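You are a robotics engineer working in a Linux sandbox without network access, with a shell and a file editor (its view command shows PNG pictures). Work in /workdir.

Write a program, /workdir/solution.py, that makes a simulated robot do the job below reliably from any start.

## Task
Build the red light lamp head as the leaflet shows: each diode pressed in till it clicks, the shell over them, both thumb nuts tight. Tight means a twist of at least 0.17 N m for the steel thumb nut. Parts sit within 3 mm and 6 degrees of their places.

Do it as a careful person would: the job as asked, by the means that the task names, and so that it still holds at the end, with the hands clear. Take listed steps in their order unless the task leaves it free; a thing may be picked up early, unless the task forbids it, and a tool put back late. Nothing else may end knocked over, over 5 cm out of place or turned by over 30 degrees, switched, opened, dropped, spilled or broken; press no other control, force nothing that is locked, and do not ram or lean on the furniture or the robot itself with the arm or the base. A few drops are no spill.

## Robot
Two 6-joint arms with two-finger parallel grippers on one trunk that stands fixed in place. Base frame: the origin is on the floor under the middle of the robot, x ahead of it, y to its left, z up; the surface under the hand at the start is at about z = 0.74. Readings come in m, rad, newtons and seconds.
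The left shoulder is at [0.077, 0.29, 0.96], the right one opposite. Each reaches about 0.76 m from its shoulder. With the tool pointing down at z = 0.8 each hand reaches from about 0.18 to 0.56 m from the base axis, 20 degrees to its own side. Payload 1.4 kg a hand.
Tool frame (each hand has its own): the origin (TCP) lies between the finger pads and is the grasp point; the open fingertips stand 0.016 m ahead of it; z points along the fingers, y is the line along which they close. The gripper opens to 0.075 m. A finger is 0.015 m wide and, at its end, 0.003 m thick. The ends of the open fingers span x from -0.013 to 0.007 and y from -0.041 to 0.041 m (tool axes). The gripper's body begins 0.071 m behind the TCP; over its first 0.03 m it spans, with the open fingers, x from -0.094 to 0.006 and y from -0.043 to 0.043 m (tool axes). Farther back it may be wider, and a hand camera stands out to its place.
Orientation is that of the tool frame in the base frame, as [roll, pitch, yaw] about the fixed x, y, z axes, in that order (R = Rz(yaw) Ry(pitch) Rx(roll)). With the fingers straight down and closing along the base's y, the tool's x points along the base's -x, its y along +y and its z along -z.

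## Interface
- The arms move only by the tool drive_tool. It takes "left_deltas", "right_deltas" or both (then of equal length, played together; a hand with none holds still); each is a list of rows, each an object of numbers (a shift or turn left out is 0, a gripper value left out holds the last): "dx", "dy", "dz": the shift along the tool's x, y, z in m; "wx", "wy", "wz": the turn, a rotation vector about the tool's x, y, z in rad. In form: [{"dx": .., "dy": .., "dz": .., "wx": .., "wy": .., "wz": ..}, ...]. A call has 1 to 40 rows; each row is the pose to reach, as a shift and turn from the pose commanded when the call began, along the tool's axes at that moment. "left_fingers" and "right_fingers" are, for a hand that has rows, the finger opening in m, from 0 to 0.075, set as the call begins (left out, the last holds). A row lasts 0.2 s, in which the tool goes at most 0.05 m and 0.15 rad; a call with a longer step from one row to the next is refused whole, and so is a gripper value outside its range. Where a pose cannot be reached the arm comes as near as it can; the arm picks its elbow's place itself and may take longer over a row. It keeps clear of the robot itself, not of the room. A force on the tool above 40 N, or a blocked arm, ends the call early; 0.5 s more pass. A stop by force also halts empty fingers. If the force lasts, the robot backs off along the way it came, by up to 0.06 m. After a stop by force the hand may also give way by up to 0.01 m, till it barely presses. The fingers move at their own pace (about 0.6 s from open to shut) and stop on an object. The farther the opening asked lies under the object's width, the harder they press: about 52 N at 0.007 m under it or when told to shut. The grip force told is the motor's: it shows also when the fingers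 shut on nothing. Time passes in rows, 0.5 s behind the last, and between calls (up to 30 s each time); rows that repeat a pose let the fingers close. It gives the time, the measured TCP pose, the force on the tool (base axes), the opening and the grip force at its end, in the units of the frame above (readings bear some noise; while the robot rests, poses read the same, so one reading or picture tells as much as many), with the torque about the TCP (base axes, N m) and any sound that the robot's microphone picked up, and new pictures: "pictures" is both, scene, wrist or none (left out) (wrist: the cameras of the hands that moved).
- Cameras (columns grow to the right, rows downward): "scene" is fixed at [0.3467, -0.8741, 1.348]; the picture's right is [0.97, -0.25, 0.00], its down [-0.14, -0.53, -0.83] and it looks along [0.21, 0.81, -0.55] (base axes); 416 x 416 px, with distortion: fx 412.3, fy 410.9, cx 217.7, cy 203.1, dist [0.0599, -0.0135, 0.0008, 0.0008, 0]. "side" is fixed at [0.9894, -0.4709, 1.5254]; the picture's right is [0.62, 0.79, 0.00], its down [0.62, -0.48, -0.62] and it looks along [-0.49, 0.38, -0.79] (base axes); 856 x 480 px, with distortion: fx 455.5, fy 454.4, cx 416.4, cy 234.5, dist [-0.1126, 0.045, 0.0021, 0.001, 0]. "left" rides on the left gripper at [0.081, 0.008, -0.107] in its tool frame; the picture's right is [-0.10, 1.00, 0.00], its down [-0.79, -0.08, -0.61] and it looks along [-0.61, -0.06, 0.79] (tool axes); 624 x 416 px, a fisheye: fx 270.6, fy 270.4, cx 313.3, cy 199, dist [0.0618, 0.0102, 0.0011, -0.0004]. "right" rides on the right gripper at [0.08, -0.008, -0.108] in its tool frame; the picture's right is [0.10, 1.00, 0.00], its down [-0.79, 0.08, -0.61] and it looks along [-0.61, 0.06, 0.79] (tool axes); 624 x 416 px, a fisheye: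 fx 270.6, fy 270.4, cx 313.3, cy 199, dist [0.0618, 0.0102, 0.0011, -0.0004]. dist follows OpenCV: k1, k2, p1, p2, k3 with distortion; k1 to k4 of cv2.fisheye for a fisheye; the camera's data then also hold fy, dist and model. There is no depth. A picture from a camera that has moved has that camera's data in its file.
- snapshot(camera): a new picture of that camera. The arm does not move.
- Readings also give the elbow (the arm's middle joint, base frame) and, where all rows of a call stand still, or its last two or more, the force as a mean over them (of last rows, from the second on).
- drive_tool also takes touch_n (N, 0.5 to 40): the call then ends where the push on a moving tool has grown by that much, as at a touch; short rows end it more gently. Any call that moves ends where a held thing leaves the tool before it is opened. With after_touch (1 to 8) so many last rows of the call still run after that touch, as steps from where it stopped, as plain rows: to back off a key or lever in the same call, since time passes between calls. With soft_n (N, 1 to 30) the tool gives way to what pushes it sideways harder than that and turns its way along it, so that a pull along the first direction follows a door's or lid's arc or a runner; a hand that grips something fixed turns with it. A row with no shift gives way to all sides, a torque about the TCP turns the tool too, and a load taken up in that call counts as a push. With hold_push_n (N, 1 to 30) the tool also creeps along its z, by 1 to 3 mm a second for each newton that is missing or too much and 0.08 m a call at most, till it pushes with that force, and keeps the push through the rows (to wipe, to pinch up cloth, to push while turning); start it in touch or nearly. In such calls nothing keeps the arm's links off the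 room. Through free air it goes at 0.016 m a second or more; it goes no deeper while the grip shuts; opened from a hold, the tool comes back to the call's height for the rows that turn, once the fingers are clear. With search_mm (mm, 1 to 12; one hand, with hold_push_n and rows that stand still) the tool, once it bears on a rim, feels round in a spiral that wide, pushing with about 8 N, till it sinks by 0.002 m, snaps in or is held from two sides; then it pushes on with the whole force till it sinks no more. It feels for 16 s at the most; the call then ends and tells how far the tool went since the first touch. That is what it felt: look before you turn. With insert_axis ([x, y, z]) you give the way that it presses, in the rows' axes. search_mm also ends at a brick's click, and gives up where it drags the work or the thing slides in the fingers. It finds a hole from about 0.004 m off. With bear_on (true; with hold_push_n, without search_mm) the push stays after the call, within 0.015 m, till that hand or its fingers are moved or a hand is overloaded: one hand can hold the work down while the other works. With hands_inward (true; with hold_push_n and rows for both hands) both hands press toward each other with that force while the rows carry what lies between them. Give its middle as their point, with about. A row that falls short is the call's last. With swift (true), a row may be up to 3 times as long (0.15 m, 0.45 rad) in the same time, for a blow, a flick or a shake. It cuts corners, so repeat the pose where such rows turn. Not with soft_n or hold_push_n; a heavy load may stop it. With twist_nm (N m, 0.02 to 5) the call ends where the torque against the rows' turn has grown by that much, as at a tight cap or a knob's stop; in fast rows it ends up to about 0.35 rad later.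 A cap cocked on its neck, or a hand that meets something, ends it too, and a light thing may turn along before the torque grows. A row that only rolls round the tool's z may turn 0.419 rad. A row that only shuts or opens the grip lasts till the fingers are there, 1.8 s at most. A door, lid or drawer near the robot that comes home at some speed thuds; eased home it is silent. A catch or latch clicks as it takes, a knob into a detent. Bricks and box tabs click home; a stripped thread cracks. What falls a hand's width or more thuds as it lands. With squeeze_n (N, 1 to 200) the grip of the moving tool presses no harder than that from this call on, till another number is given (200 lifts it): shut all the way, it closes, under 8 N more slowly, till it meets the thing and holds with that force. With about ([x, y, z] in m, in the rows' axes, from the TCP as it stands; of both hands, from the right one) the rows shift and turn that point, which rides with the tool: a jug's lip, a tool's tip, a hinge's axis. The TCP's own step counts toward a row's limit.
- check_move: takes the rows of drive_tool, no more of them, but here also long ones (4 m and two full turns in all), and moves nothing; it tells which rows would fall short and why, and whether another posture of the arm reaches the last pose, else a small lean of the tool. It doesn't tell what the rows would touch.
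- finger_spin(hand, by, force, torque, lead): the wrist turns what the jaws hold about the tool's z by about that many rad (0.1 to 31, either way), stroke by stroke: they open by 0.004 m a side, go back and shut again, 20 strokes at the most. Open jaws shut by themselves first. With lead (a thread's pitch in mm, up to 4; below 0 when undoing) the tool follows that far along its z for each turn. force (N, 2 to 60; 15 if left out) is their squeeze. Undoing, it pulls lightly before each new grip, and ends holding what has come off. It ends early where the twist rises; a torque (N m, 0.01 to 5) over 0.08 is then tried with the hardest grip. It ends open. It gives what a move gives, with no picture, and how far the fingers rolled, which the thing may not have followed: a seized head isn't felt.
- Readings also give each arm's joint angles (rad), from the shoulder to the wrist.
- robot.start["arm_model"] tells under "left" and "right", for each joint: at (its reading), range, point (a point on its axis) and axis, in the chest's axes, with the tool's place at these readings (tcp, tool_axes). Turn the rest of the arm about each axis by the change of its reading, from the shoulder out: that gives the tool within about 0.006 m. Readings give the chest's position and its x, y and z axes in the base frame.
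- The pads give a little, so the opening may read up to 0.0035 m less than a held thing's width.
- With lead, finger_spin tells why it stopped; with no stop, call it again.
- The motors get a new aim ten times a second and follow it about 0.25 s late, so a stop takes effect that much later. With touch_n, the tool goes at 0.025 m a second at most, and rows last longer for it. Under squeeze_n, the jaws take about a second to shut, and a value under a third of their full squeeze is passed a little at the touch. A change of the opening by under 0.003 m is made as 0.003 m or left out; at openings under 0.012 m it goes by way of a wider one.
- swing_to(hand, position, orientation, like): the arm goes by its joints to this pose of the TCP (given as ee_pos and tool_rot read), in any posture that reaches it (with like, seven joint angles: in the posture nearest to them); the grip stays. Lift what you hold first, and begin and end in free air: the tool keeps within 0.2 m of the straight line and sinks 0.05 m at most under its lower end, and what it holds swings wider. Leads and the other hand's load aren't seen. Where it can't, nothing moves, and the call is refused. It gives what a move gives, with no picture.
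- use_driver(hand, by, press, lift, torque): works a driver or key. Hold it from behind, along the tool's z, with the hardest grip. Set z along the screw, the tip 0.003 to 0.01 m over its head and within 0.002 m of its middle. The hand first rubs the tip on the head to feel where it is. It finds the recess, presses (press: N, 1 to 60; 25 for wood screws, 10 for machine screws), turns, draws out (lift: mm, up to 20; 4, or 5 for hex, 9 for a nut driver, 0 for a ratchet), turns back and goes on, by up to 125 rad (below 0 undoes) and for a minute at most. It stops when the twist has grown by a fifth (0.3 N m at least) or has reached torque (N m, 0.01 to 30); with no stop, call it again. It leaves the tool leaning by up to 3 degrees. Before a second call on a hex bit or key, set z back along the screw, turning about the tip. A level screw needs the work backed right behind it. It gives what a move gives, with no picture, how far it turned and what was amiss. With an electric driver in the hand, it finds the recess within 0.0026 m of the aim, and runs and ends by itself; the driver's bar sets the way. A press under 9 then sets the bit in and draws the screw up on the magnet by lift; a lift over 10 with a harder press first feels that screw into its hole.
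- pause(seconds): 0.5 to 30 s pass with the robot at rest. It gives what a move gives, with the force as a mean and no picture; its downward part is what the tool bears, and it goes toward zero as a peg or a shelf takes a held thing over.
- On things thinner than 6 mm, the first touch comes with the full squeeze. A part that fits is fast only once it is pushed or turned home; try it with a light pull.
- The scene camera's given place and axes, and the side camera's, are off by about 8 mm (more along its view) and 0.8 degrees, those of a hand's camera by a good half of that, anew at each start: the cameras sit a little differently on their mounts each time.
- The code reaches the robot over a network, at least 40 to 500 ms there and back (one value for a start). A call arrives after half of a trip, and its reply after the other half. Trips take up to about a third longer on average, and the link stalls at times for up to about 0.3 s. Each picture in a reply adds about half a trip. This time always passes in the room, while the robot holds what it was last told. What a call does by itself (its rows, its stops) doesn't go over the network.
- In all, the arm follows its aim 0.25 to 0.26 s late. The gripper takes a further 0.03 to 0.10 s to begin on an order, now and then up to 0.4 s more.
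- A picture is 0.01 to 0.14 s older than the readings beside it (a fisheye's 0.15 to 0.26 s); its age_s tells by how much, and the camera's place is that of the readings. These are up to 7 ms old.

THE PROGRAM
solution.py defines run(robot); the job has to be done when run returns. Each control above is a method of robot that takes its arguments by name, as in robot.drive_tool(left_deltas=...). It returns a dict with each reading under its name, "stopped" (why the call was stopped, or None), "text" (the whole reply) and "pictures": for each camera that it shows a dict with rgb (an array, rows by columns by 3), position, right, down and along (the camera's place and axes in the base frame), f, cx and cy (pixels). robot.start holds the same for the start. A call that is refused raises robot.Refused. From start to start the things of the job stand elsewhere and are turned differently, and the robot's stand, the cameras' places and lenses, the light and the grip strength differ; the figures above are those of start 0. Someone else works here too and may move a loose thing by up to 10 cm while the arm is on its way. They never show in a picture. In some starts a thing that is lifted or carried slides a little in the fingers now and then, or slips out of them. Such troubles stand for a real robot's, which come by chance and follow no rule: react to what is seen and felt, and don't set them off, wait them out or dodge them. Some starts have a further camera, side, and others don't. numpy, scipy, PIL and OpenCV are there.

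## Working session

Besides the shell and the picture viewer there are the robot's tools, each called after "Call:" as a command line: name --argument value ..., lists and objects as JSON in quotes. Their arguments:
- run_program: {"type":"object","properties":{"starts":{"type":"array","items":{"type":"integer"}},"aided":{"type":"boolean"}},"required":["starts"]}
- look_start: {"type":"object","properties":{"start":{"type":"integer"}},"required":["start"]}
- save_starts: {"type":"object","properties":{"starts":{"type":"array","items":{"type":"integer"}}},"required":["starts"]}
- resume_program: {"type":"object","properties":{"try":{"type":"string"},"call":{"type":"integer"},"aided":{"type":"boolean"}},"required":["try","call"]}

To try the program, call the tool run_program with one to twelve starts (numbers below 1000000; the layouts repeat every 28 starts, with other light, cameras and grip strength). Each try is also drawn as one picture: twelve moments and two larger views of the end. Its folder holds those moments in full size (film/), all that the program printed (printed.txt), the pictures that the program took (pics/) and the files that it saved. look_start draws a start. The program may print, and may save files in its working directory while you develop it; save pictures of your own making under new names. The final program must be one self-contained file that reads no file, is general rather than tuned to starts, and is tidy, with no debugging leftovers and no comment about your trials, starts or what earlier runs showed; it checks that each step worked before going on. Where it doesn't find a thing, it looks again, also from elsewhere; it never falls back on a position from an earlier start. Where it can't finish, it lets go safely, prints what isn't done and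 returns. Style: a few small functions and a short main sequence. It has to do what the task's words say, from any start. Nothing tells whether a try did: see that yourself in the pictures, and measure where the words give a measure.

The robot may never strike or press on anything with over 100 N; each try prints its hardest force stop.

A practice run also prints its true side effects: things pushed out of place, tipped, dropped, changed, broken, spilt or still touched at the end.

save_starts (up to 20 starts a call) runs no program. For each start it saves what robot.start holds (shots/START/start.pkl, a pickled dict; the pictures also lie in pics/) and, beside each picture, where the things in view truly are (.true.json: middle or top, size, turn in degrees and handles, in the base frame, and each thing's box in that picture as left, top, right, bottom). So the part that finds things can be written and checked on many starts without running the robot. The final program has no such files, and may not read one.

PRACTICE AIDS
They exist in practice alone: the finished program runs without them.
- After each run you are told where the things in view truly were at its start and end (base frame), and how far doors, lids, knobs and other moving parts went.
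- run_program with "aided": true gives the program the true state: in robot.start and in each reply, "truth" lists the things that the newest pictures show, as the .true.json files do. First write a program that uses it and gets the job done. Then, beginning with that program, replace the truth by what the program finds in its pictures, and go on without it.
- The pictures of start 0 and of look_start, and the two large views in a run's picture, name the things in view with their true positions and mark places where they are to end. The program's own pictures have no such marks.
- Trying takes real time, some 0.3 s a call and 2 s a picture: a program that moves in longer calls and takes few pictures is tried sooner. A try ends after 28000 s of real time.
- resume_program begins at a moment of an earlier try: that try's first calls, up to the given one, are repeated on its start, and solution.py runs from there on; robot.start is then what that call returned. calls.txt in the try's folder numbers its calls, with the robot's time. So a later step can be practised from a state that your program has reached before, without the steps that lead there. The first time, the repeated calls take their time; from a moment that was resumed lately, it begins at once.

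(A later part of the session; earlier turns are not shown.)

```bash
cd /workdir/dev && cat room.py fit.py diodev.py partsv.py
```

```text
from sinkv import *

# ---------------------------------------------------------------- the things and the hand as solids

# Each solid in mm: middle (x, y), half length, half width, corner radius, foot, top, wall (0: full).
SOLIDS = {'sink': [(0, 0, 95, 28, 0, 0, 27.5, 0), (-78, 0, 5, 5, 5, 0, 54, 0), (78, 0, 5, 5, 5, 0, 54, 0)],
          'tray': [(0, 0, 110, 65, 14, 0, 12.5, 2.5), (0, 0, 110, 65, 14, 0, 4, 0), (0, 0, 89, 43, 0, 0, 13, 0)],
          'dish': [(0, 0, 115, 85, 14, 0, 12, 2.5), (0, 0, 115, 85, 14, 0, 4, 0)],
          'shell': [(0, 0, 95, 28, 0, -7, 7, 0)],
          'nut': [(0, 0, 12.3, 12.3, 12.3, -7, 7, 0)],
          'diode': [(0, 0, 8, 8, 8, -5.5, 12, 0), (0, 0, 3.5, 3.5, 3.5, -12.5, 0, 0)]}
LEAFLET_X, BEAM_X, BEAM_TOP, ARM_FOOT = 0.67, 0.172, 0.88, (0.057, 0.29)
TIP, OPEN = 0.016, 0.075
# A finger's sections in mm: z, where it ends toward -x, and its thickness. Toward +x it ends at FINGER_BACK.
FINGER = np.array([(16, -4.7, 2.7), (13, -7.4, 3.2), (9, -11, 4), (4, -15.6, 4.8), (-2, -21, 6), (-8, -26.5, 7),
                   (-20, -37, 12.5), (-34, -50, 18.5), (-47, -62, 24), (-61, -75, 26)]) * MM
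FINGER_BACK = 0.0065
BODY = np.array([(x, s * y, z) for x, y, z in [(-93, 45, -53), (-50, 45, -55), (-94, 45, -100), (88, 25, -88), (110, 25, -125)]
                 for s in (-1, 0, 1)]) * MM


def finger_points(opening):
    return np.array([(x, s * (opening / 2 + y), z) for z, end, thick in FINGER for x in np.linspace(end, FINGER_BACK, 5)
                     for y in (0, thick) for s in (-1, 1)])


def hand_points(opening):
    return np.r_[finger_points(opening), BODY]


def hand_outlines(opening):
    """The outlines of the fingers and of the gripper's body as the hand's camera sees them."""
    finger = np.array([(FINGER_BACK, thick, z) for z, _, thick in FINGER] + [(end, 0, z) for z, end, _ in FINGER[::-1]]
                      + [(FINGER_BACK, 0, TIP)]) + [0, opening / 2, 0]
    half = max(0.044, opening / 2 + 0.026)
    return [finger, finger * [1, -1, 1], np.c_[[FINGER_BACK] * 4, [-half, half, half, -half], [-0.06, -0.06, -0.14, -0.14]]]


class Thing:
    """A thing at the pose T. Once planned: its pose in the hand, the width held, and the hand's tilt at which it is upright."""

    def __init__(self, kind, T, colour=None):
        self.kind, self.T, self.colour, self.solids, self.tries = kind, T, colour, list(SOLIDS[kind]), 0
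        self.grasp = self.width = self.tilt = None

    @property
    def at(self):
        return self.T[:3, 3]

    def distance(self, P):
        x, y, z = (apply(inv(self.T), P) / MM).T
        nearest = np.inf
        for x0, y0, length, width, radius, foot, top, wall in self.solids:
            a, b = abs(x - x0) - length + radius, abs(y - y0) - width + radius
            a = np.hypot(np.maximum(a, 0), np.maximum(b, 0)) + np.minimum(np.maximum(a, b), 0) - radius
            a, b = abs(a + wall / 2) - wall / 2 if wall else a, np.maximum(z - top, foot - z)
            nearest = np.minimum(nearest, np.hypot(np.maximum(a, 0), np.maximum(b, 0)) + np.minimum(np.maximum(a, b), 0))
        return nearest * MM

    def corners(self, count=24):
        """Points round the foot and the top of its solids, in its own frame."""
        around = circle(count) @ turn(np.pi / count)
        return np.concatenate([np.sign(around) * [length - radius, width - radius, 0] + around * radius + [x, y, z]
                               for x, y, length, width, radius, foot, top, _ in self.solids for z in (foot, top)]) * MM


def clearance(things, poses, points, enough=0.03):
    """How near the points, carried by each of the poses, come to the table, the leaflet, the robot and the things."""
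    P = apply(poses, points)
    x, y, z = np.moveaxis(P, -1, 0)
    robot = np.minimum(np.maximum(x - BEAM_X, z - BEAM_TOP), np.hypot(x - ARM_FOOT[0], abs(y) - ARM_FOOT[1]) - 0.08)
    gaps = np.minimum(np.minimum(z - TABLE, LEAFLET_X + 0.25 * (z - TABLE) - x), robot)
    for thing in things:
        low, high = (f(apply(thing.T, thing.corners(8)), 0) for f in (np.min, np.max))
        near = (P[..., 2] < high[2] + enough) & (abs(P[..., :2] - (low + high)[:2] / 2) < (high - low)[:2] / 2 + enough).all(-1)
        gaps[near] = np.minimum(gaps[near], thing.distance(P[near]))
    return np.minimum(gaps.min(-1), enough)
from room import *

# ---------------------------------------------------------------- fitting a thing's outline to pictures

# What may change in a fit: shifts along and turns about the base's x, y, z.
FREE, LEVEL, ON_TABLE, UPRIGHT, SLIDING = np.array([(1, 1, 1, 1, 1, 1), (1, 1, 1, 0, 0, 1), (1, 1, 0, 0, 0, 1), (1, 1, 1, 0, 0, 0), (1, 1, 0, 0, 0, 0)])


def outline(view, P, count):
    """Points along the outline of a convex body as the view shows it, their pixels and the outward normals there."""
    local = (P - view.eye) @ view.T[:3, :3]
    hull = P[cv2.convexHull((local[:, :2] / np.maximum(local[:, 2:], 0.01)).astype(np.float32), returnPoints=False)[:, 0]]
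    sides = np.roll(hull, -1, 0) - hull
    ends = np.cumsum(norm(np.cross(sides, unit(hull - view.eye))))
    at = np.interp((np.arange(count) + 0.5) / count * ends[-1], np.r_[0, ends], np.arange(len(ends) + 1))
    k = at.astype(int)
    Q = hull[k] + sides[k] * (at - k)[:, None]
    uv = view.pixels(Q)
    return Q, uv, unit(view.pixels(Q + 0.001 * sides[k]) - uv) @ [[0, -1], [1, 0]]


def find_edges(view, uv, normal, span, shade):
    """How far out from these pixels a shade falls most steeply, and how plainly (0 to 1)."""
    offsets = np.arange(-round(span * 2) - 3, round(span * 2) + 4) / 2
    lines = uv[:, None] + offsets[:, None] * normal[:, None]
    rgb = view.sample(lines)
    inner, outer = (rgb[:, :-5] + rgb[:, 1:-4]) / 2, (rgb[:, 5:] + rgb[:, 4:-1]) / 2
    fall = shade(inner - outer)
    k = peak(fall * np.exp(-0.5 * ((offsets[2:-3] + 0.25) / (span + 1)) ** 2))
    plain = np.take_along_axis(fall / (20 + (inner + outer).mean(-1) / 2), k.round().astype(int)[:, None], 1)[:, 0]
    return offsets[2] + 0.25 + k / 2, np.clip(plain * 2.5, 0, 1) * view.shows(lines).all(1)


def fit_outline(views, parts, T, free, spans, slides=0):
    """Moves a thing onto its outlines in the views, each of which may have slid by some pixels.

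    Each part is a convex body: its points, the shade that is high inside it, and how many edge points to seek.
    The spans tell in mm how far each round seeks the edges. Gives the match (0 to 1), the pose and the slides.
    """
    slides = np.zeros((len(views), 2)) + slides
    prior = np.diag(1 / np.r_[[3.] * 3, [0.15] * 3, [1.2] * slides.size] ** 2)
    for span in spans:
        rows = []
        for k, view in enumerate(views):
            for points, shade, count in parts:
                Q, uv, normal = outline(view, apply(T, points), count)
                found, plain = find_edges(view, uv + slides[k], normal, span * MM * view.f[0] / norm(Q.mean(0) - view.eye), shade)
                slope = np.einsum('inj,nj->ni', view.pixels(Q + 0.01 * MM * np.eye(3)[:, None]) - uv, normal) * 100
                rows.append(np.c_[found + normal @ slides[k], plain, view.shows(uv), np.c_[slope, np.cross(Q - T[:3, 3], slope) / MM] * free,
                                  np.kron(np.eye(len(views))[k], normal)])
        rows = np.vstack(rows)
        miss, plain, seen, J, left = *rows.T[:3], rows[:, 3:], rows[:, 0]
        for soft in (span, span / 2, 0.6):
            weight = plain / (1 + (left / soft) ** 2)
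            x = np.linalg.solve(J.T * weight @ J + prior, J.T * weight @ miss)
            left = miss - J @ x
        T, slides = pose(T[:3, 3] + x[:3] * MM, rot(x[3:6]) @ T[:3, :3]), x[6:].reshape(-1, 2)
    return plain @ np.exp(-(left / 0.8) ** 2) / max(seen.sum(), min(0.7 * len(seen) / len(views), 60)), T, slides


def align(view, parts, T):
    """How well a thing shows in a view near its pose, and that pose shifted to just where the view shows it."""
    match, _, slides = fit_outline([view], parts, T, np.zeros(6), (4, 3, 2, 1.5))
    steps = np.diag([1, 1, 0.6]) * MM
    return match, shifted(T, np.linalg.lstsq((view.pixels(T[:3, 3] + steps) - view.pixels(T[:3, 3])).T, slides[0], rcond=None)[0] @ steps)
from fit import *

# ---------------------------------------------------------------- diodes in pictures

# A diode's frame lies in the middle of its length, with z from the pin to the lens.
HEAD = np.concatenate([circle(24, r * MM, z * MM) for z, r in ((-5.4, 7.85), (8.2, 7.85), (10.2, 6.7), (11.8, 4.3), (12.5, 1))])
BALL = np.concatenate([circle(16, np.cos(a), np.sin(a)) for a in np.linspace(-1.4, 1.4, 9)]) * 0.009
HEAD_MIDDLE, HALF_LENGTH, RADIUS = 0.003, 0.0125, 0.008
SHADES = {'red': lambda rgb: (rgb[..., 0] - 1.6 * rgb[..., 1]) / 1.5, 'black': lambda rgb: -(rgb[..., 0] + rgb[..., 1]) / 2}


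def diode_pose(head, axis):
    """The pose of a diode with the middle of its head at a point."""
    x = unit(np.cross(axis, [0.01, 0.02, 1]))
    return pose(head - axis * HEAD_MIDDLE, np.stack([x, np.cross(axis, x), axis], -1))


def head_parts(colour):
    return [(HEAD, SHADES[colour], 40)]


def pin_evidence(views, T):
    """Above zero where gold shows at the pin's place, below where the pin should be in plain view and is not."""
    pin = apply(T, np.r_[circle(6, 1.5 * MM, -8 * MM), circle(6, 1.2 * MM, -10.5 * MM)])
    votes = []
    for view in views:
        rgb, seen = view.map(pin)
        gold = np.clip(((rgb[:, 1] - rgb[:, 2]) / (rgb.sum(1) + 30) - 0.12) * 20, -0.5, 1)
        sight = unit(view.eye - T[:3, 3]) @ T[:3, 2]
        votes.append(np.mean(gold * seen) * (sight < 0.6))
    return np.mean(votes)


def diode_starts(head, on_tray):
    """The ways in which a diode may rest, with what is free in each."""
    starts = [(diode_pose(head, UP), UPRIGHT), (diode_pose(head, -UP), UPRIGHT)]
    if not on_tray:
        return starts + [(diode_pose(np.r_[head[:2], TABLE + RADIUS], axis), LEVEL) for axis in circle(12)]
    return starts + [(diode_pose(head, axis), FREE) for axis in np.r_[circle(12), circle(8, 0.6, 0.8), circle(8, 0.8, -0.6)]]


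def fit_diode(views, head, colour, on_tray):
    """How well the diode whose head is near a point matches the views, and its pose."""
    def fitted(T, free, spans, slides):
        match, T, slides = fit_outline(views, head_parts(colour), T, free, spans, slides)
        return match + 0.2 * pin_evidence(views, T) + 0.03 * (free is UPRIGHT), T, free, slides

    _, ball, slides = fit_outline(views, [(BALL, SHADES[colour], 40)], pose(head), UPRIGHT, (6, 5, 4))
    rough = sorted((fitted(T, free, (3, 2), slides) for T, free in diode_starts(ball[:3, 3], on_tray)), key=lambda f: -f[0])
    match, T = max((fitted(T, free, (2, 1.5, 1.5, 1), slides) for _, T, free, slides in rough[:5]), key=lambda f: f[0])[:2]
    return match, diode_pose(apply(T, UP * HEAD_MIDDLE), UP if T[2, 2] > np.cos(rad(12)) else T[:3, 2])


def disc(radius):
    return cv2.getStructuringElement(cv2.MORPH_ELLIPSE, (2 * radius + 1,) * 2)


def peaks(score, least, apart):
    """Indices of the highest places of a map, best first, none within some cells of a better one."""
    score, found = score.copy(), []
    while score.max() > least and len(found) < 20:
        found.append(np.unravel_index(score.argmax(), score.shape))
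        cv2.circle(score, tuple(map(int, found[-1][::-1])), apart, 0, -1)
    return found


def spot_diodes(views, around, reach, things):
    """The places and colours of the dark or red lumps of a diode's size that the views show."""
    scores, reds, planes = [], [], [plane(on_table(*around), z, reach, 2 * MM) for z in (0.008, 0.013, 0.018, 0.022)]
    for P in planes:
        lumps, red, count = 0, 0, 0
        for view in views:
            rgb, seen = view.map(P)
            redness = np.clip((rgb[..., 0] - 1.8 * rgb[..., 1]) / 40, 0, 1)
            dark = cv2.medianBlur(0.5 * redness - np.log(rgb[..., 1] + 10), 3)
            lump = cv2.morphologyEx(dark, cv2.MORPH_OPEN, disc(2)) - cv2.morphologyEx(np.where(seen, dark, -5), cv2.MORPH_OPEN, disc(7))
            weight = cv2.erode(seen.astype(np.float32), disc(3)) * np.clip((0.4 - norm(P - view.eye)) / 0.1, 0, 1) * (unit(view.eye - P)[..., 2] > 0.45)
            lumps, red, count = lumps + np.clip(lump, 0, 1) * weight, red + redness * weight, count + weight
        scores.append(cv2.GaussianBlur(lumps / (count + 0.2), (0, 0), 1.5))
        reds.append(cv2.GaussianBlur(red / (count + 0.01), (0, 0), 1.5))
    level = np.argmax(scores, 0)
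    spots = [(planes[level[k]][k], 'red' if reds[level[k]][k] > 0.3 else 'black') for k in peaks(np.max(scores, 0), 0.33, 7)]
    others = [t for t in things if t.kind in ('sink', 'shell', 'nut')]
    return [(p, colour) for p, colour in spots if 0.18 < p[0] < LEAFLET_X and all(t.distance(p[None]) > 0.005 for t in others)]


def find_diodes(views, around, reach, things):
    found, trays = [], [t for t in things if t.kind in ('tray', 'dish')]
    for p, colour in spot_diodes(views, around, reach, things):
        showing = [view for view in views if view.map(p + circle(4, 0.008))[1].all() and norm(view.eye - p) < 0.4]
        if showing:
            found.append((*fit_diode(showing, p, colour, any(t.distance(p[None]) < 0.02 for t in trays)), colour, len(showing)))
    diodes = []
    for match, T, colour, count in sorted(found, key=lambda f: -f[0] - 0.1 * min(f[3], 3)):
        head = apply(T, UP * HEAD_MIDDLE)
        if match > 0.55 and TABLE < head[2] < TABLE + 0.032 and all(norm(apply(d.T, UP * HEAD_MIDDLE) - head) > 0.012 for d in diodes):
            diodes.append(Thing('diode', T, colour))
            diodes[-1].match = match  #dbg
    return diodes
from diodev import *

# ---------------------------------------------------------------- the trays, the shell and the nuts in pictures

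SHELL_HALF, NUT_HALF, NUT_RADIUS, FLOOR = 0.007, 0.007, 0.0123, 0.004
STUDS = np.array([[-0.078, 0, 0.054], [0.078, 0, 0.054]])
HOLDER = np.array([(x, y, 13) for x in (-69, -23, 23, 69) for y in (-23, 23)]) * MM


def grey(rgb):
    return rgb[..., 2] - 0.75 * rgb[..., 0]


def bright(rgb):
    return rgb.mean(-1)


def dark(rgb):
    return -rgb.mean(-1)


def holes(middles, radius):
    return [(middle + circle(16, radius), dark, 10) for middle in middles]


def top_edge(kind, shade):
    return Thing(kind, None).corners()[24:48], shade, 80


PARTS = {'tray': [top_edge('tray', bright)] + holes(HOLDER, 0.004),
         'dish': [top_edge('dish', lambda rgb: 2 * grey(rgb))],
         'shell': [top_edge('shell', bright)] + holes(SOCKETS * [1, 1, 0] + UP * SHELL_HALF, 0.0092) + holes(STUDS * [1, 1, 0] + UP * SHELL_HALF, 0.0034),
         'lamp': [top_edge('shell', bright)] + [(np.r_[circle(16, 0.0092, SHELL_HALF), HEAD[24:] - UP * MM] + [x, y, 0], dark, 10) for x, y, _ in SOCKETS],
         'nut': [(circle(16, 0.0027, NUT_HALF), dark, 16)]}


def find_tray(views, kind, around):
    """The grey tray of the diodes or the blue one of the shell, in a list that is empty if it does not show."""
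    patch = lambda rgb: np.clip(grey(rgb) / (rgb[..., 0] + 20) * 8 + 0.2, 0, 1)
    score, T = find_rectangle(views, patch, np.array(SOLIDS[kind][0][2:4]) * MM, 0.01, around, (0.15, 0.17))
    match, T, _ = fit_outline(views, PARTS[kind], T, ON_TABLE, (6, 4, 3, 2))
    say(kind, '%.2f %.2f' % (score, match), T[:2, 3] * 1e3)  #dbg
    return [Thing(kind, T)] * int(score > 0.4 and match > 0.25)


def white(rgb):
    return np.clip((rgb.min(-1) / (np.percentile(rgb.min(-1), 98.5) + 1) - 0.6) * 5, 0, 1)


def fit_shell(views, T, parts='shell'):
    match, T, _ = fit_outline(views, PARTS[parts], T, LEVEL, (6, 4, 3))
    return fit_outline(views, PARTS[parts], T, FREE, (4, 3, 2, 1.5))[:2]


def find_shell(views):
    """The loose shell, in a list that is empty if it does not show."""
    found = []
    for z in (FLOOR + SHELL_HALF, 0.05):
        T = find_rectangle(views, white, BOARD_HALF, z + SHELL_HALF, (0.42, -0.22), (0.2, 0.3))[1]
        found.append(fit_shell(views, shifted(T, UP * z)))
    match, T = max(found, key=lambda f: f[0])
    say('shell %.2f' % match, T[:3, 3] * 1e3, T[:3, 2] * 57)  #dbg
    return [Thing('shell', T)] * int(match > 0.45)


def find_nuts(views, around, reach, things):
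    """The nuts that the views show, each by the dark hole in its even top."""
    planes, scores = [plane(on_table(*around), z + 2 * NUT_HALF, reach, MM) for z in (0, FLOOR)], []
    for P in planes:
        dots, count = 0, 0
        for view in views:
            rgb, seen = view.map(P)
            light = cv2.GaussianBlur(np.log(bright(rgb) + 15), (0, 0), 1)
            ring = cv2.circle(np.zeros((15, 15), np.uint8), (7, 7), 7, 1)
            weight = cv2.erode(seen.astype(np.float32), disc(8)) * np.clip((0.38 - norm(P - view.eye)) / 0.1, 0, 1) * (unit(view.eye - P)[..., 2] > 0.5)
            dots, count = dots + cv2.dilate(np.clip(cv2.erode(light, ring) - light, 0, 0.6), disc(1)) * weight, count + weight
        scores.append(cv2.GaussianBlur(dots / (count + 0.2), (0, 0), 1))
    nuts, others = [], [t for t in things if t.kind in ('sink', 'shell', 'tray')]
    for k in peaks(np.max(scores, 0), 0.25, 20):
        p = planes[np.argmax(scores, 0)[k]][k] - UP * NUT_HALF
        if p[0] < LEAFLET_X - 0.015 and all(t.distance(p[None]) > 0.009 for t in others):
            showing = [view for view in views if view.map(p + circle(4, 0.006, NUT_HALF))[1].all()] or views
            T = fit_outline(showing, PARTS['nut'], pose(p), UPRIGHT, (3, 2))[1]
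            T[2, 3] = TABLE + NUT_HALF + FLOOR * any(t.kind == 'dish' and t.distance(p[None]) < 0.0095 for t in things)
            match, T, _ = fit_outline(showing, PARTS['nut'], T, SLIDING, (2, 1.5, 1))
            say('nut %.2f %.2f' % (np.max(scores, 0)[k], match), T[:3, 3] * 1e3)  #dbg
            nuts += [Thing('nut', T, 'steel')] * int(match > 0.45)
    return nuts
```

```bash
cd /workdir/dev && cat model.py arm.py calib.py
```

```text
from room import *

# ---------------------------------------------------------------- the arms' geometry and its calibration

def read_pose(reply, side):
    return pose(reply[side + '_ee_pos'], Rotation.from_euler('xyz', reply[side + '_tool_rot']).as_matrix())


class Chain:
    """Forward and inverse kinematics of one arm."""
    UPPER, FORE, WRIST, REACH_OUT = 0.264, np.array([0.245, 0.06]), 0.074, 0.02
    TOOL = np.array([0.044, 0, 0.1662])
    FLIP = np.diag([-1., 1, -1])

    def __init__(self, start, side):
        model = start['arm_model'][side]
        self.sign = 1 if side == 'left' else -1
        self.range = np.delete(np.array(model['range']), 2, 0)
        self.base = np.array(start['chest position']) + np.array(model['point'][0]) * [1, 1, 0]

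    def frames(self, q):
        """Points on the joints' axes, the axes, and the tool's pose."""
        s = self.sign
        R1 = rot([0, 0, -s * q[0]])
        shoulder = self.base + R1[:, 0] * self.REACH_OUT
        elbow = shoulder + R1 @ [np.sin(q[1]), 0, np.cos(q[1])] * self.UPPER
        wrist = elbow + R1 @ rot([0, q[1] + q[2] - np.pi / 2, 0]) @ [self.FORE[0], 0, self.FORE[1]]
        R4 = R1 @ rot([0, q[1] + q[2] + q[3] - np.pi, 0])
        hub = wrist - R4[:, 2] * self.WRIST
        R6 = R4 @ rot([s * (q[4] - np.pi / 2), 0, 0]) @ rot([0, 0, s * q[5]]) @ self.FLIP
        points = np.array([self.base, shoulder, elbow, wrist, hub, hub])
        axes = np.array([-s * UP, R1[:, 1], R1[:, 1], R1[:, 1], s * R4[:, 0], -s * R6[:, 2]])
        return points, axes, pose(hub + R6 @ self.TOOL, R6)

    def fk(self, q):
        return self.frames(q)[2]

    def solve(self, T):
        """Joint angles for poses (..., 4, 4), and how far the elbow stays from straight (negative: out of reach)."""
        s, R = self.sign, T[..., :3, :3]
        hub = T[..., :3, 3] - R @ self.TOOL - self.base
        yaw = np.arctan2(hub[..., 1], hub[..., 0])
        c, n = np.cos(yaw)[..., None], np.sin(yaw)[..., None]
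        M = R @ self.FLIP
        M0, M1, M2 = c * M[..., 0, :] + n * M[..., 1, :], c * M[..., 1, :] - n * M[..., 0, :], M[..., 2, :]
        pitch = np.arctan2(M0[..., 2], M2[..., 2])
        swing, roll = -np.arcsin(np.clip(M1[..., 2], -1, 1)), np.arctan2(M1[..., 0], M1[..., 1])
        x = np.hypot(hub[..., 0], hub[..., 1]) - self.REACH_OUT + self.WRIST * np.sin(pitch)
        z = hub[..., 2] + self.WRIST * np.cos(pitch)
        fore = np.hypot(*self.FORE)
        cos = (x * x + z * z - self.UPPER ** 2 - fore ** 2) / (2 * self.UPPER * fore)
        bend = np.arccos(np.clip(cos, -1, 1))
        q2 = np.arctan2(x, z) - np.arctan2(fore * np.sin(bend), self.UPPER + fore * np.cos(bend))
        q3 = bend + np.arctan2(self.FORE[1], self.FORE[0])
        q = np.stack([-s * yaw, q2, q3, pitch + np.pi - q2 - q3, np.pi / 2 + s * swing, s * roll], -1)
        return q, np.where(cos < 1, bend - 0.2, 1 - cos - 0.2)


def finger_outline(opening):
    """Points on the outline of the fingertips as their own camera sees it, with the outline's direction and side."""
    corners = np.array([[6.5, 7, -8], [6.5, 2.7, 16], [6.5, 0, 16], [-4.7, 0, 16], [-22.9, 0.3, -4]]) / 1000 + [0, opening / 2, 0]
    rows = [((a + t * (b - a)) * [1, s, 1], unit(b - a) * [1, s, 1], s) for s in (-1, 1)
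            for a, b, n in zip(corners, corners[1:], (8, 2, 5, 6)) for t in np.linspace(0.2, 0.8, n)]
    return [np.array(column) for column in zip(*rows)]


def find_fingers(views, mount, opening):
    """Points of the fingers' outline, the pixels where they show, and the outline's normals there."""
    view, grey = views[0], np.percentile([v.rgb.mean(-1) for v in views], 70, axis=0).astype(np.float32)
    P, along, side = finger_outline(opening)

    def outline(shift):
        Q = apply(inv(mount @ pose(shift)), P)
        uv = view.lens(Q)
        return uv, unit(view.lens(Q + 1e-4 * along @ mount[:3, :3]) - uv) @ [[0, 1], [-1, 0]] * side[:, None]

    slides, best = np.stack(np.meshgrid(np.arange(-26, 27), np.arange(-26, 27)), -1).reshape(-1, 1, 2), (-np.inf, None)
    for depth in np.arange(-0.015, 0.0151, 0.003):
        uv, normal = outline([0, 0, depth])
        score = (view.sample(uv + slides + 1.5 * normal, grey) - view.sample(uv + slides - 1.2 * normal, grey)).sum(1)
        best = max(best, (score.max(), [*(-slides[score.argmax(), 0] * 0.148 / view.f), depth]))
    shift, offsets = best[1], np.arange(-3, 3.1, 0.25)
    for _ in range(3):
        uv, normal = outline(shift)
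        lines = cv2.GaussianBlur(view.sample(uv[:, None] + offsets[:, None] * normal[:, None], grey), (0, 1), 2)
        found = uv + normal * (offsets[0] + 0.25 * (peak(lines[:, 2:] - lines[:, :-2]) + 1))[:, None]
        shift = gauss_newton(lambda x: np.sum((outline(x)[0] - found) * normal, 1), shift, 3, 0.4)[0]
    return P, found, normal


class ArmModel:
    """Where the fingers and the camera truly are for given joint readings.

    Its unknowns x: the joints' zeros (6), the camera's seat (6), the joints' give (4), the shoulder's place and lean (5).
    """
    MASSES = np.array([1.47, 0.98, 0.47, 0.4, 0.7])
    GUESS = np.r_[np.zeros(12), 0.0006, 0.0016, 0.007, 0.012, np.zeros(5)]
    SPREAD = np.r_[[0.03] * 6, [0.004] * 3, [0.006] * 3, 0.0003, 0.0004, 0.0015, 0.003, 0.012, 0.004, 0.005, 0.006, 0.012]
    PLAY = np.array([0.0016, 0.0004, 0, 0, 0.0004, 0])

    def __init__(self, start, side):
        self.chain, self.x, self.lens = Chain(start, side), self.GUESS.copy(), View(start['pictures'][side])
        self.nominal_mount = inv(read_pose(start, side)) @ self.lens.T
        self.fingers, self.sightings = None, []

    def load(self, q):
        """The torque of the arm's weight at joints 2 to 5."""
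        P, A, T = self.chain.frames(q)
        centres = np.r_[(P[1:4] + P[2:5]) / 2, P[4:5], apply(T, [[-0.035, 0, -0.09]])]
        return np.array([9.81 * self.MASSES[j - 1:] @ (centres[j - 1:] - P[j]) @ np.cross(A[j], UP) for j in range(1, 5)])

    def bend(self, load, x):
        return x[:6] + np.r_[0, x[12:16] * load, 0]

    def shoulder(self, x):
        return pose(self.chain.base) @ twist(np.r_[x[16:21], 0]) @ pose(-self.chain.base)

    def tool(self, q):
        return self.shoulder(self.x) @ self.chain.fk(q + self.bend(self.load(q), self.x))

    def mount(self, x=None):
        return self.nominal_mount @ twist((self.x if x is None else x)[6:12])

    def joints(self, T):
        """The joint readings at which the tool truly is at T."""
        q = self.chain.solve(inv(self.shoulder(self.x)) @ T)[0]
        return q - self.bend(self.load(q - self.x[:6]), self.x)

    def room(self, T):
        """How far poses (..., 4, 4) stay from the joints' limits; negative where they are out of reach."""
        q, stretch = self.chain.solve(inv(self.shoulder(self.x)) @ T)
        q = q - self.x[:6]
        return np.minimum(stretch - self.x[2], np.minimum(q - self.chain.range[:, 0], self.chain.range[:, 1] - q).min(-1))

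    def doubt(self, T):
        """How little the model is to be trusted at poses near full stretch, where the shoulder's error bends the elbow much."""
        return np.maximum(abs(self.chain.solve(inv(self.shoulder(self.x)) @ T)[0] - self.chain.solve(T)[0])[..., 2] - 0.13, 0)

    def note_sink(self, q, seen, weight, place):
        """Keeps the sink's pose in the camera's frame, as seen at joint readings q, for the calibration."""
        axes = self.chain.frames(q)
        camera = axes[2] @ self.nominal_mount @ seen
        play = np.vstack([camera[:3, :3].T @ np.cross(axes[1], camera[:3, 3] - axes[0]).T, camera[:3, :3].T @ axes[1].T])
        spread = np.linalg.inv(weight.T @ weight) * 3 + play @ play.T * 0.0007 ** 2 + np.diag([0.0002] * 3 + [0.001] * 3) ** 2
        self.sightings.append((q, self.load(q), inv(seen), np.linalg.inv(np.linalg.cholesky(spread)), place))

    def misses(self, x, places):
        mount, back = self.mount(x), inv(self.shoulder(x))
        rows = [W @ untwist(unseen @ inv(self.chain.fk(q + self.bend(load, x)) @ mount) @ back @ places[k]) for q, load, unseen, W, k in self.sightings]
        if self.fingers:
            P, uv, normal = self.fingers
            rows.append(np.sum((self.lens.lens(apply(inv(mount), P)) - uv) * normal, 1) / 0.4)
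        return np.concatenate(rows + [(x - self.GUESS) / self.SPREAD])


def calibrate(models, places):
    """Fits the arms' errors and the places where the sink stood to all sightings of it."""
    n = len(ArmModel.GUESS)
    first = np.ravel([[S[0, 3], S[1, 3], yaw_of(S)] for S in places])
    stands = lambda x: on_table(*x[n * len(models):].reshape(-1, 3).T)
    misses = lambda x: np.concatenate([m.misses(x[n * k:n * k + n], stands(x)) for k, m in enumerate(models)] + [x[n * len(models):] - first])
    x = gauss_newton(misses, np.concatenate([m.x for m in models] + [first]), 3, 3)[0]
    for k, m in enumerate(models):
        m.x = x[n * k:n * k + n]
    return list(stands(x))
from model import *

# ---------------------------------------------------------------- moving and looking

class Arm:
    """One arm, moved and read in true poses, among the known things."""

    def __init__(self, robot, side, things):
        self.robot, self.side, self.things, self.model = robot, side, things, ArmModel(robot.start, side)
        self.chain, self.other, self.parked, self.held, self.clicks = self.model.chain, None, False, None, 0
        self.q = self.chain.solve(read_pose(robot.start, side))[0]
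        self.note(robot.start)
        self.aim = self.read

    def note(self, reply):
        self.reply, self.read = reply, read_pose(reply, self.side)
        motors = self.chain.solve(self.read)[0]
        self.q = np.clip(self.q, motors - self.model.PLAY, motors + self.model.PLAY)
        self.opening, self.clicks = reply[self.side + '_opening'], self.clicks + ('snap' in reply['text'])
        self.force, self.moment = np.array(reply[self.side + '_ft_force']), np.array(reply[self.side + '_moment'])  #dbg
        trace(self, reply)  #dbg
        return reply

    @property
    def T(self):
        return self.model.tool(self.q)

    def drive(self, aims, fingers=None, pace=0.04, **options):
        """Sends poses in the motors' own terms, with further rows between those that lie far apart."""
        if fingers is not None:
            options[self.side + '_fingers'] = float(np.clip(fingers, 0, OPEN))
        way = []
        for start, goal in zip([self.aim] + aims, aims):
            step = untwist(inv(start) @ goal)
            n = int(max(norm(step[:3]) / pace, norm(step[3:]) / 0.135)) + 1
            way += [start @ twist(step * k / n) for k in range(1, n + 1)]
        for rows in (way[k:k + 40] for k in range(0, len(way), 40)):
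            options[self.side + '_deltas'] = [dict(zip(('dx', 'dy', 'dz', 'wx', 'wy', 'wz'), untwist(inv(self.aim) @ T).tolist())) for T in rows]
            reply, self.aim = self.note(self.robot.drive_tool(**options)), rows[-1]
            if reply['stopped'] or 'hold_push_n' in options:
                self.aim = self.read
                break
        return reply

    def follow(self, poses, **options):
        return self.drive([self.chain.fk(self.model.joints(T)) for T in poses], **options)

    def move(self, T, pace=0.015, **options):
        return self.follow([T, T], pace=pace, **options)

    def push(self, force, **options):
        """Presses downward, and keeps pressing."""
        return self.drive([self.aim] * 7, hold_push_n=force, **options)

    def rise(self, height, **options):
        return self.drive([shifted(self.aim, UP * height)] * 2, pace=0.008, **options)

    def catch_up(self):
        """In free air, draws what is known of the commanded pose toward the readings; tells whether it was far off."""
        lag = untwist(inv(self.aim) @ self.read)
        far = norm(lag[:3]) > 0.006 or norm(lag[3:]) > 0.02
        self.aim = self.aim @ twist(lag * (1 if far else 0.25))
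        return far

    def arch(self, goal):
        """Poses on the way by the joints to a goal, with the shoulder or the elbow lifted enough to pass the things."""
        start, points, s = self.chain.solve(self.aim)[0], hand_points(self.opening), np.linspace(0, 1, 25)
        points = np.r_[points, apply(self.held.grasp, self.held.corners(8))] if self.held else points
        true = lambda q: self.model.tool(np.clip(q, *self.chain.range.T))
        ways = []
        for lift, joint in [(0, 1), *((lift, joint) for lift in (0.05, 0.1, 0.17, 0.27, 0.4) for joint in (1, 2))]:
            way = start + np.outer(s, goal - start) - np.outer(abs(np.sin(np.pi * s)) ** 0.7, np.eye(6)[joint] * lift)
            gaps = clearance(self.things, np.array([true(q) for q in way]), points)
            spare = (gaps - np.minimum(0.024, np.minimum(gaps[0] + 0.08 * s, gaps[-1] + 0.08 * (1 - s)))).min()
            ways.append((-spare, len(ways), way))
            if spare > -0.002:
                break
        if min(ways)[0] > 0.008: say('   tight way', min(ways)[:2])  #dbg
        return np.clip(min(ways)[2], *self.chain.range.T)

    def travel(self, T, **options):
        """Goes to a pose in free air, with the other arm out of the way."""
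        self.other.park()
        self.parked = False
        self.swing(T, **options)

    def park(self):
        if not self.parked:
            self.swing(pose([0.22, 0.43 * self.chain.sign, 0.95], facing(0)))
            self.parked = True

    def swing(self, T, **options):
        """Goes to a pose in an arch, and once more if the arm ends elsewhere."""
        self.catch_up()
        for _ in range(2):
            way = self.arch(self.model.joints(T))
            poses = [self.chain.fk(q) for q in way]
            steps = np.array([untwist(inv(a) @ b) for a, b in zip(poses, poses[1:])])
            rows = np.r_[0, np.cumsum(np.maximum(norm(steps[:, :3]) / 0.03, norm(steps[:, 3:]) / 0.12) + 0.01)]
            at = np.r_[np.linspace(0, rows[-1], int(rows[-1]) + 2)[1:], rows[-1]]
            self.drive([self.chain.fk(q) for q in np.transpose([np.interp(at, rows, q) for q in way.T])], **options)
            if self.reply['stopped']:
                self.rise(0.05)
            elif not self.catch_up():
                break
            say('   travel missed', (self.T[:3, 3] - T[:3, 3]) * 1e3, T[:3, 3] * 1e3, np.degrees(way[-1]))  #dbg

    def settle(self, T, within=0.0007, tries=5):
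        """Works off what the joints' friction leaves of the way to T."""
        for _ in range(tries):
            miss = T[:3, 3] - self.T[:3, 3]
            if norm(miss) < within:
                break
            self.drive([shifted(self.aim, 0.5 * np.clip(miss, -0.004, 0.004))])

    def grip(self, opening, **options):
        return self.drive([self.aim] * 3, opening, **options)

    def look(self):
        reply = self.robot.snapshot(camera=self.side)
        view = View(reply['pictures'][self.side])
        view.q, view.T = self.q, self.T @ self.model.mount()
        view.hide(apply(inv(self.model.mount()), P) for P in hand_outlines(self.opening))
        trace_view(view, reply, self)  #dbg
        return view

    def outward(self, P):
        """The heading from the shoulder to points."""
        return np.arctan2(P[..., 1] - self.chain.base[1], P[..., 0] - self.chain.base[0])

    def rate(self, poses, points, wanted, without=()):
        """A cost of each pose, for nearness to the joints' limits and for less than the wanted clearance."""
        room, cost = self.model.room(poses), np.full(len(poses), np.inf)
        reached = room > 0.03
        gaps = clearance([t for t in self.things if t not in without], poses[reached], points, wanted)
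        cost[reached] = np.where(gaps > wanted / 8, 4 * (1 - gaps / wanted) ** 2, np.inf)
        return cost + 4 * np.maximum(0.25 - room, 0) + 40 * self.model.doubt(poses)

    def choose(self, poses, cost, further):
        """The index of the pose that costs least, or None; further rates some of them, given by their indices."""
        cost = cost + 0.12 * abs(self.chain.solve(poses)[0] - self.q).max(-1) + np.random.uniform(0, 0.1, len(poses))
        order = np.argsort(np.where(self.model.room(poses) > 0.03, cost, np.inf))
        best = np.inf, -1
        for some in (order[k:k + 300] for k in range(0, len(order), 300)):
            if cost[some[0]] >= best[0]:
                break
            best = min(best, *zip(cost[some] + further(some), some))
        self.cost = best[0]  #dbg
        return best[1] if np.isfinite(best[0]) else None

    def look_at(self, points, earlier=(), near=0.15):
        """A picture that adds as much as may be to what the earlier ones show of the points, from about so near."""
        points, count = np.reshape(points, (-1, 3)), 2500
        heading, tilt, x, z = np.random.uniform([-np.pi, -0.5, -0.5, 0.85], [np.pi, 0.75, -0.1, 1.6], (count, 4)).T
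        R, eye = facing(heading, tilt), self.model.mount()[:3, 3]
        sight = eye + unit(np.stack([x - 0.15, 0 * x, 1 + 0 * x], -1)) * (z * near)[:, None]
        poses = pose(points[np.random.randint(len(points), size=count)] - np.einsum('nij,nj->ni', R, sight), R)
        cameras, lens = poses @ self.model.mount(), self.model.lens
        lens.hide(apply(inv(self.model.mount()), P) for P in hand_outlines(OPEN + 0.002) + hand_outlines(OPEN - 0.025))
        away = cameras[:, None, :3, 3] - points
        gain = lens.shows(lens.lens(apply(inv(cameras), points))) * worth(away, near)
        for view in earlier:
            alike = np.clip(np.sum(unit(away) * unit(view.eye - points), -1), 0.5, 1)
            gain *= 1 - view.shows(view.pixels(points)) * np.sqrt(worth(view.eye - points, near)) * 0.95 * alike
        k = self.choose(poses, 4 - 4 * gain.sum(1) / (gain.sum(1).max() + 1e-9), lambda k: self.rate(poses[k], hand_points(OPEN), 0.03))
        if k is None:
            raise Stuck('the hand finds no place to look from')
        self.travel(poses[k], fingers=OPEN)
        return self.look()

    def survey(self, points, count, near):
        views = []
        for _ in range(count):
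            views.append(self.look_at(points, views, near))
        return views


def worth(away, near):
    """How good a look at a point is from a camera that lies so far away from it."""
    return np.minimum(near / norm(away), 1) ** 1.5 * np.clip((unit(away)[..., 2] - 0.4) * 4, 0, 1)
from arm import *

# ---------------------------------------------------------------- step 1: find the heat sink, and calibrate on it

def spot_sink(views):
    """The sink's rough place in whichever pictures show it."""
    found = [find_rectangle([view], green, BOARD_HALF, BOARD_TOP, (0.45, -0.1), (0.2, 0.3)) for view in views]
    found = [S for score, S in sorted(found, key=lambda f: -f[0]) if score > 0.45]
    return min(found, key=lambda S: sum(norm(S[:3, 3] - other[:3, 3]) for other in found), default=None)


def calibration_poses(arm, S, count):
    """Poses as unlike as may be from which the hand's camera sees the sink, well above the table."""
    heading, tilt, roll = (np.random.uniform(-1, 1, (6000, 3)) * [2.6, 0.9, 0.25]).T
    T = pose(S[:3, 3] + np.random.uniform([-0.22, -0.16, 0.095], [0.06, 0.16, 0.17], (6000, 3)),
             facing(heading, tilt) @ rot(np.outer(roll, [1, 0, 0])))
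    camera = T @ arm.model.nominal_mount
    hand, seen = apply(T, np.r_[BODY, [[0, 0, 0]]]), apply(inv(camera), apply(S, SOCKETS))
    good = (arm.model.room(T) > 0.1) & (hand[..., 2].min(1) > TABLE + 0.09) & (hand[..., 0].max(1) < 0.6) \
        & (norm(seen).max(1) < 0.32) & (abs(arm.model.lens.lens(seen) - [312, 95]) < [170, 70]).all((1, 2)) \
        & (unit(camera[:, :3, 3] - S[:3, 3])[:, 2] > 0.45)
    good[good] = clearance([], T[good], hand_points(OPEN)) > 0.025
    found, chosen = arm.chain.solve(T[good])[0], [arm.q]
    for _ in range(min(count, len(found))):
        chosen.append(found[norm((found[:, None] - chosen) * [2, 2, 1.5, 1, 1, 0.6]).min(1).argmax()])
    return [arm.chain.fk(q) for q in sorted(chosen[1:], key=lambda q: q[5])]


def sight_sink(arm, S, count):
    views = []
    for T in calibration_poses(arm, S, count):
        arm.travel(T, fingers=OPEN)
        views.append(arm.look())
    return views


def note_sightings(arm, views, S, place, within):
    """Keeps for the calibration what the views show of the sink near S; gives how many showed it."""
    before = len(arm.model.sightings)
    for view in views:
        view.T = arm.model.tool(view.q) @ arm.model.mount()
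        rough = find_rectangle([view], green, BOARD_HALF, BOARD_TOP, S[:2, 3], (0.04, 0.04))[1] if within > 0.02 else S
        found = track_sink(view, nearer_twin(rough, S))
        if found and norm(found[0][:3, 3] - S[:3, 3]) < within and norm(untwist(inv(S) @ found[0])[3:]) < 5 * within:
            arm.model.note_sink(view.q, inv(view.T) @ found[0], found[1], place)
    return len(arm.model.sightings) - before


def calibrate_arms(robot, arms, sink):
    """Finds the sink, and from many pictures of it how the hands and their cameras truly stand."""
    models = [arm.model for arm in arms]
    for _ in range(4):
        for arm in arms:
            arm.park()
            arm.model.x = ArmModel.GUESS.copy()
        S = spot_sink([View(robot.snapshot(camera=name)['pictures'][name]) for name in robot.start['pictures'] if name in ('scene', 'side')]
                      + [arm.look() for arm in arms])
        if S is None:
            continue
        sink.T, views = S, []
        for arm in arms:
            views.append(sight_sink(arm, S, 8))
            arm.model.fingers = find_fingers(views[-1], arm.model.nominal_mount, arm.opening)
        for within in (0.07, 0.012, 0.004):
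            for model in models:
                model.sightings = []
            counts = [note_sightings(arm, own, sink.T, 0, within) for arm, own in zip(arms, views)]
            sink.T, = calibrate(models, [sink.T])
        say('cal', counts, [m.misses(m.x, [sink.T]).std().round(2) for m in models], sink.T[:2, 3] * 1e3, np.degrees(yaw_of(sink.T)))  #dbg
        if min(counts) >= 6 and max(model.misses(model.x, [sink.T]).std() for model in models) < 1.6:
            return
    raise Stuck('the heat sink was not found')
```

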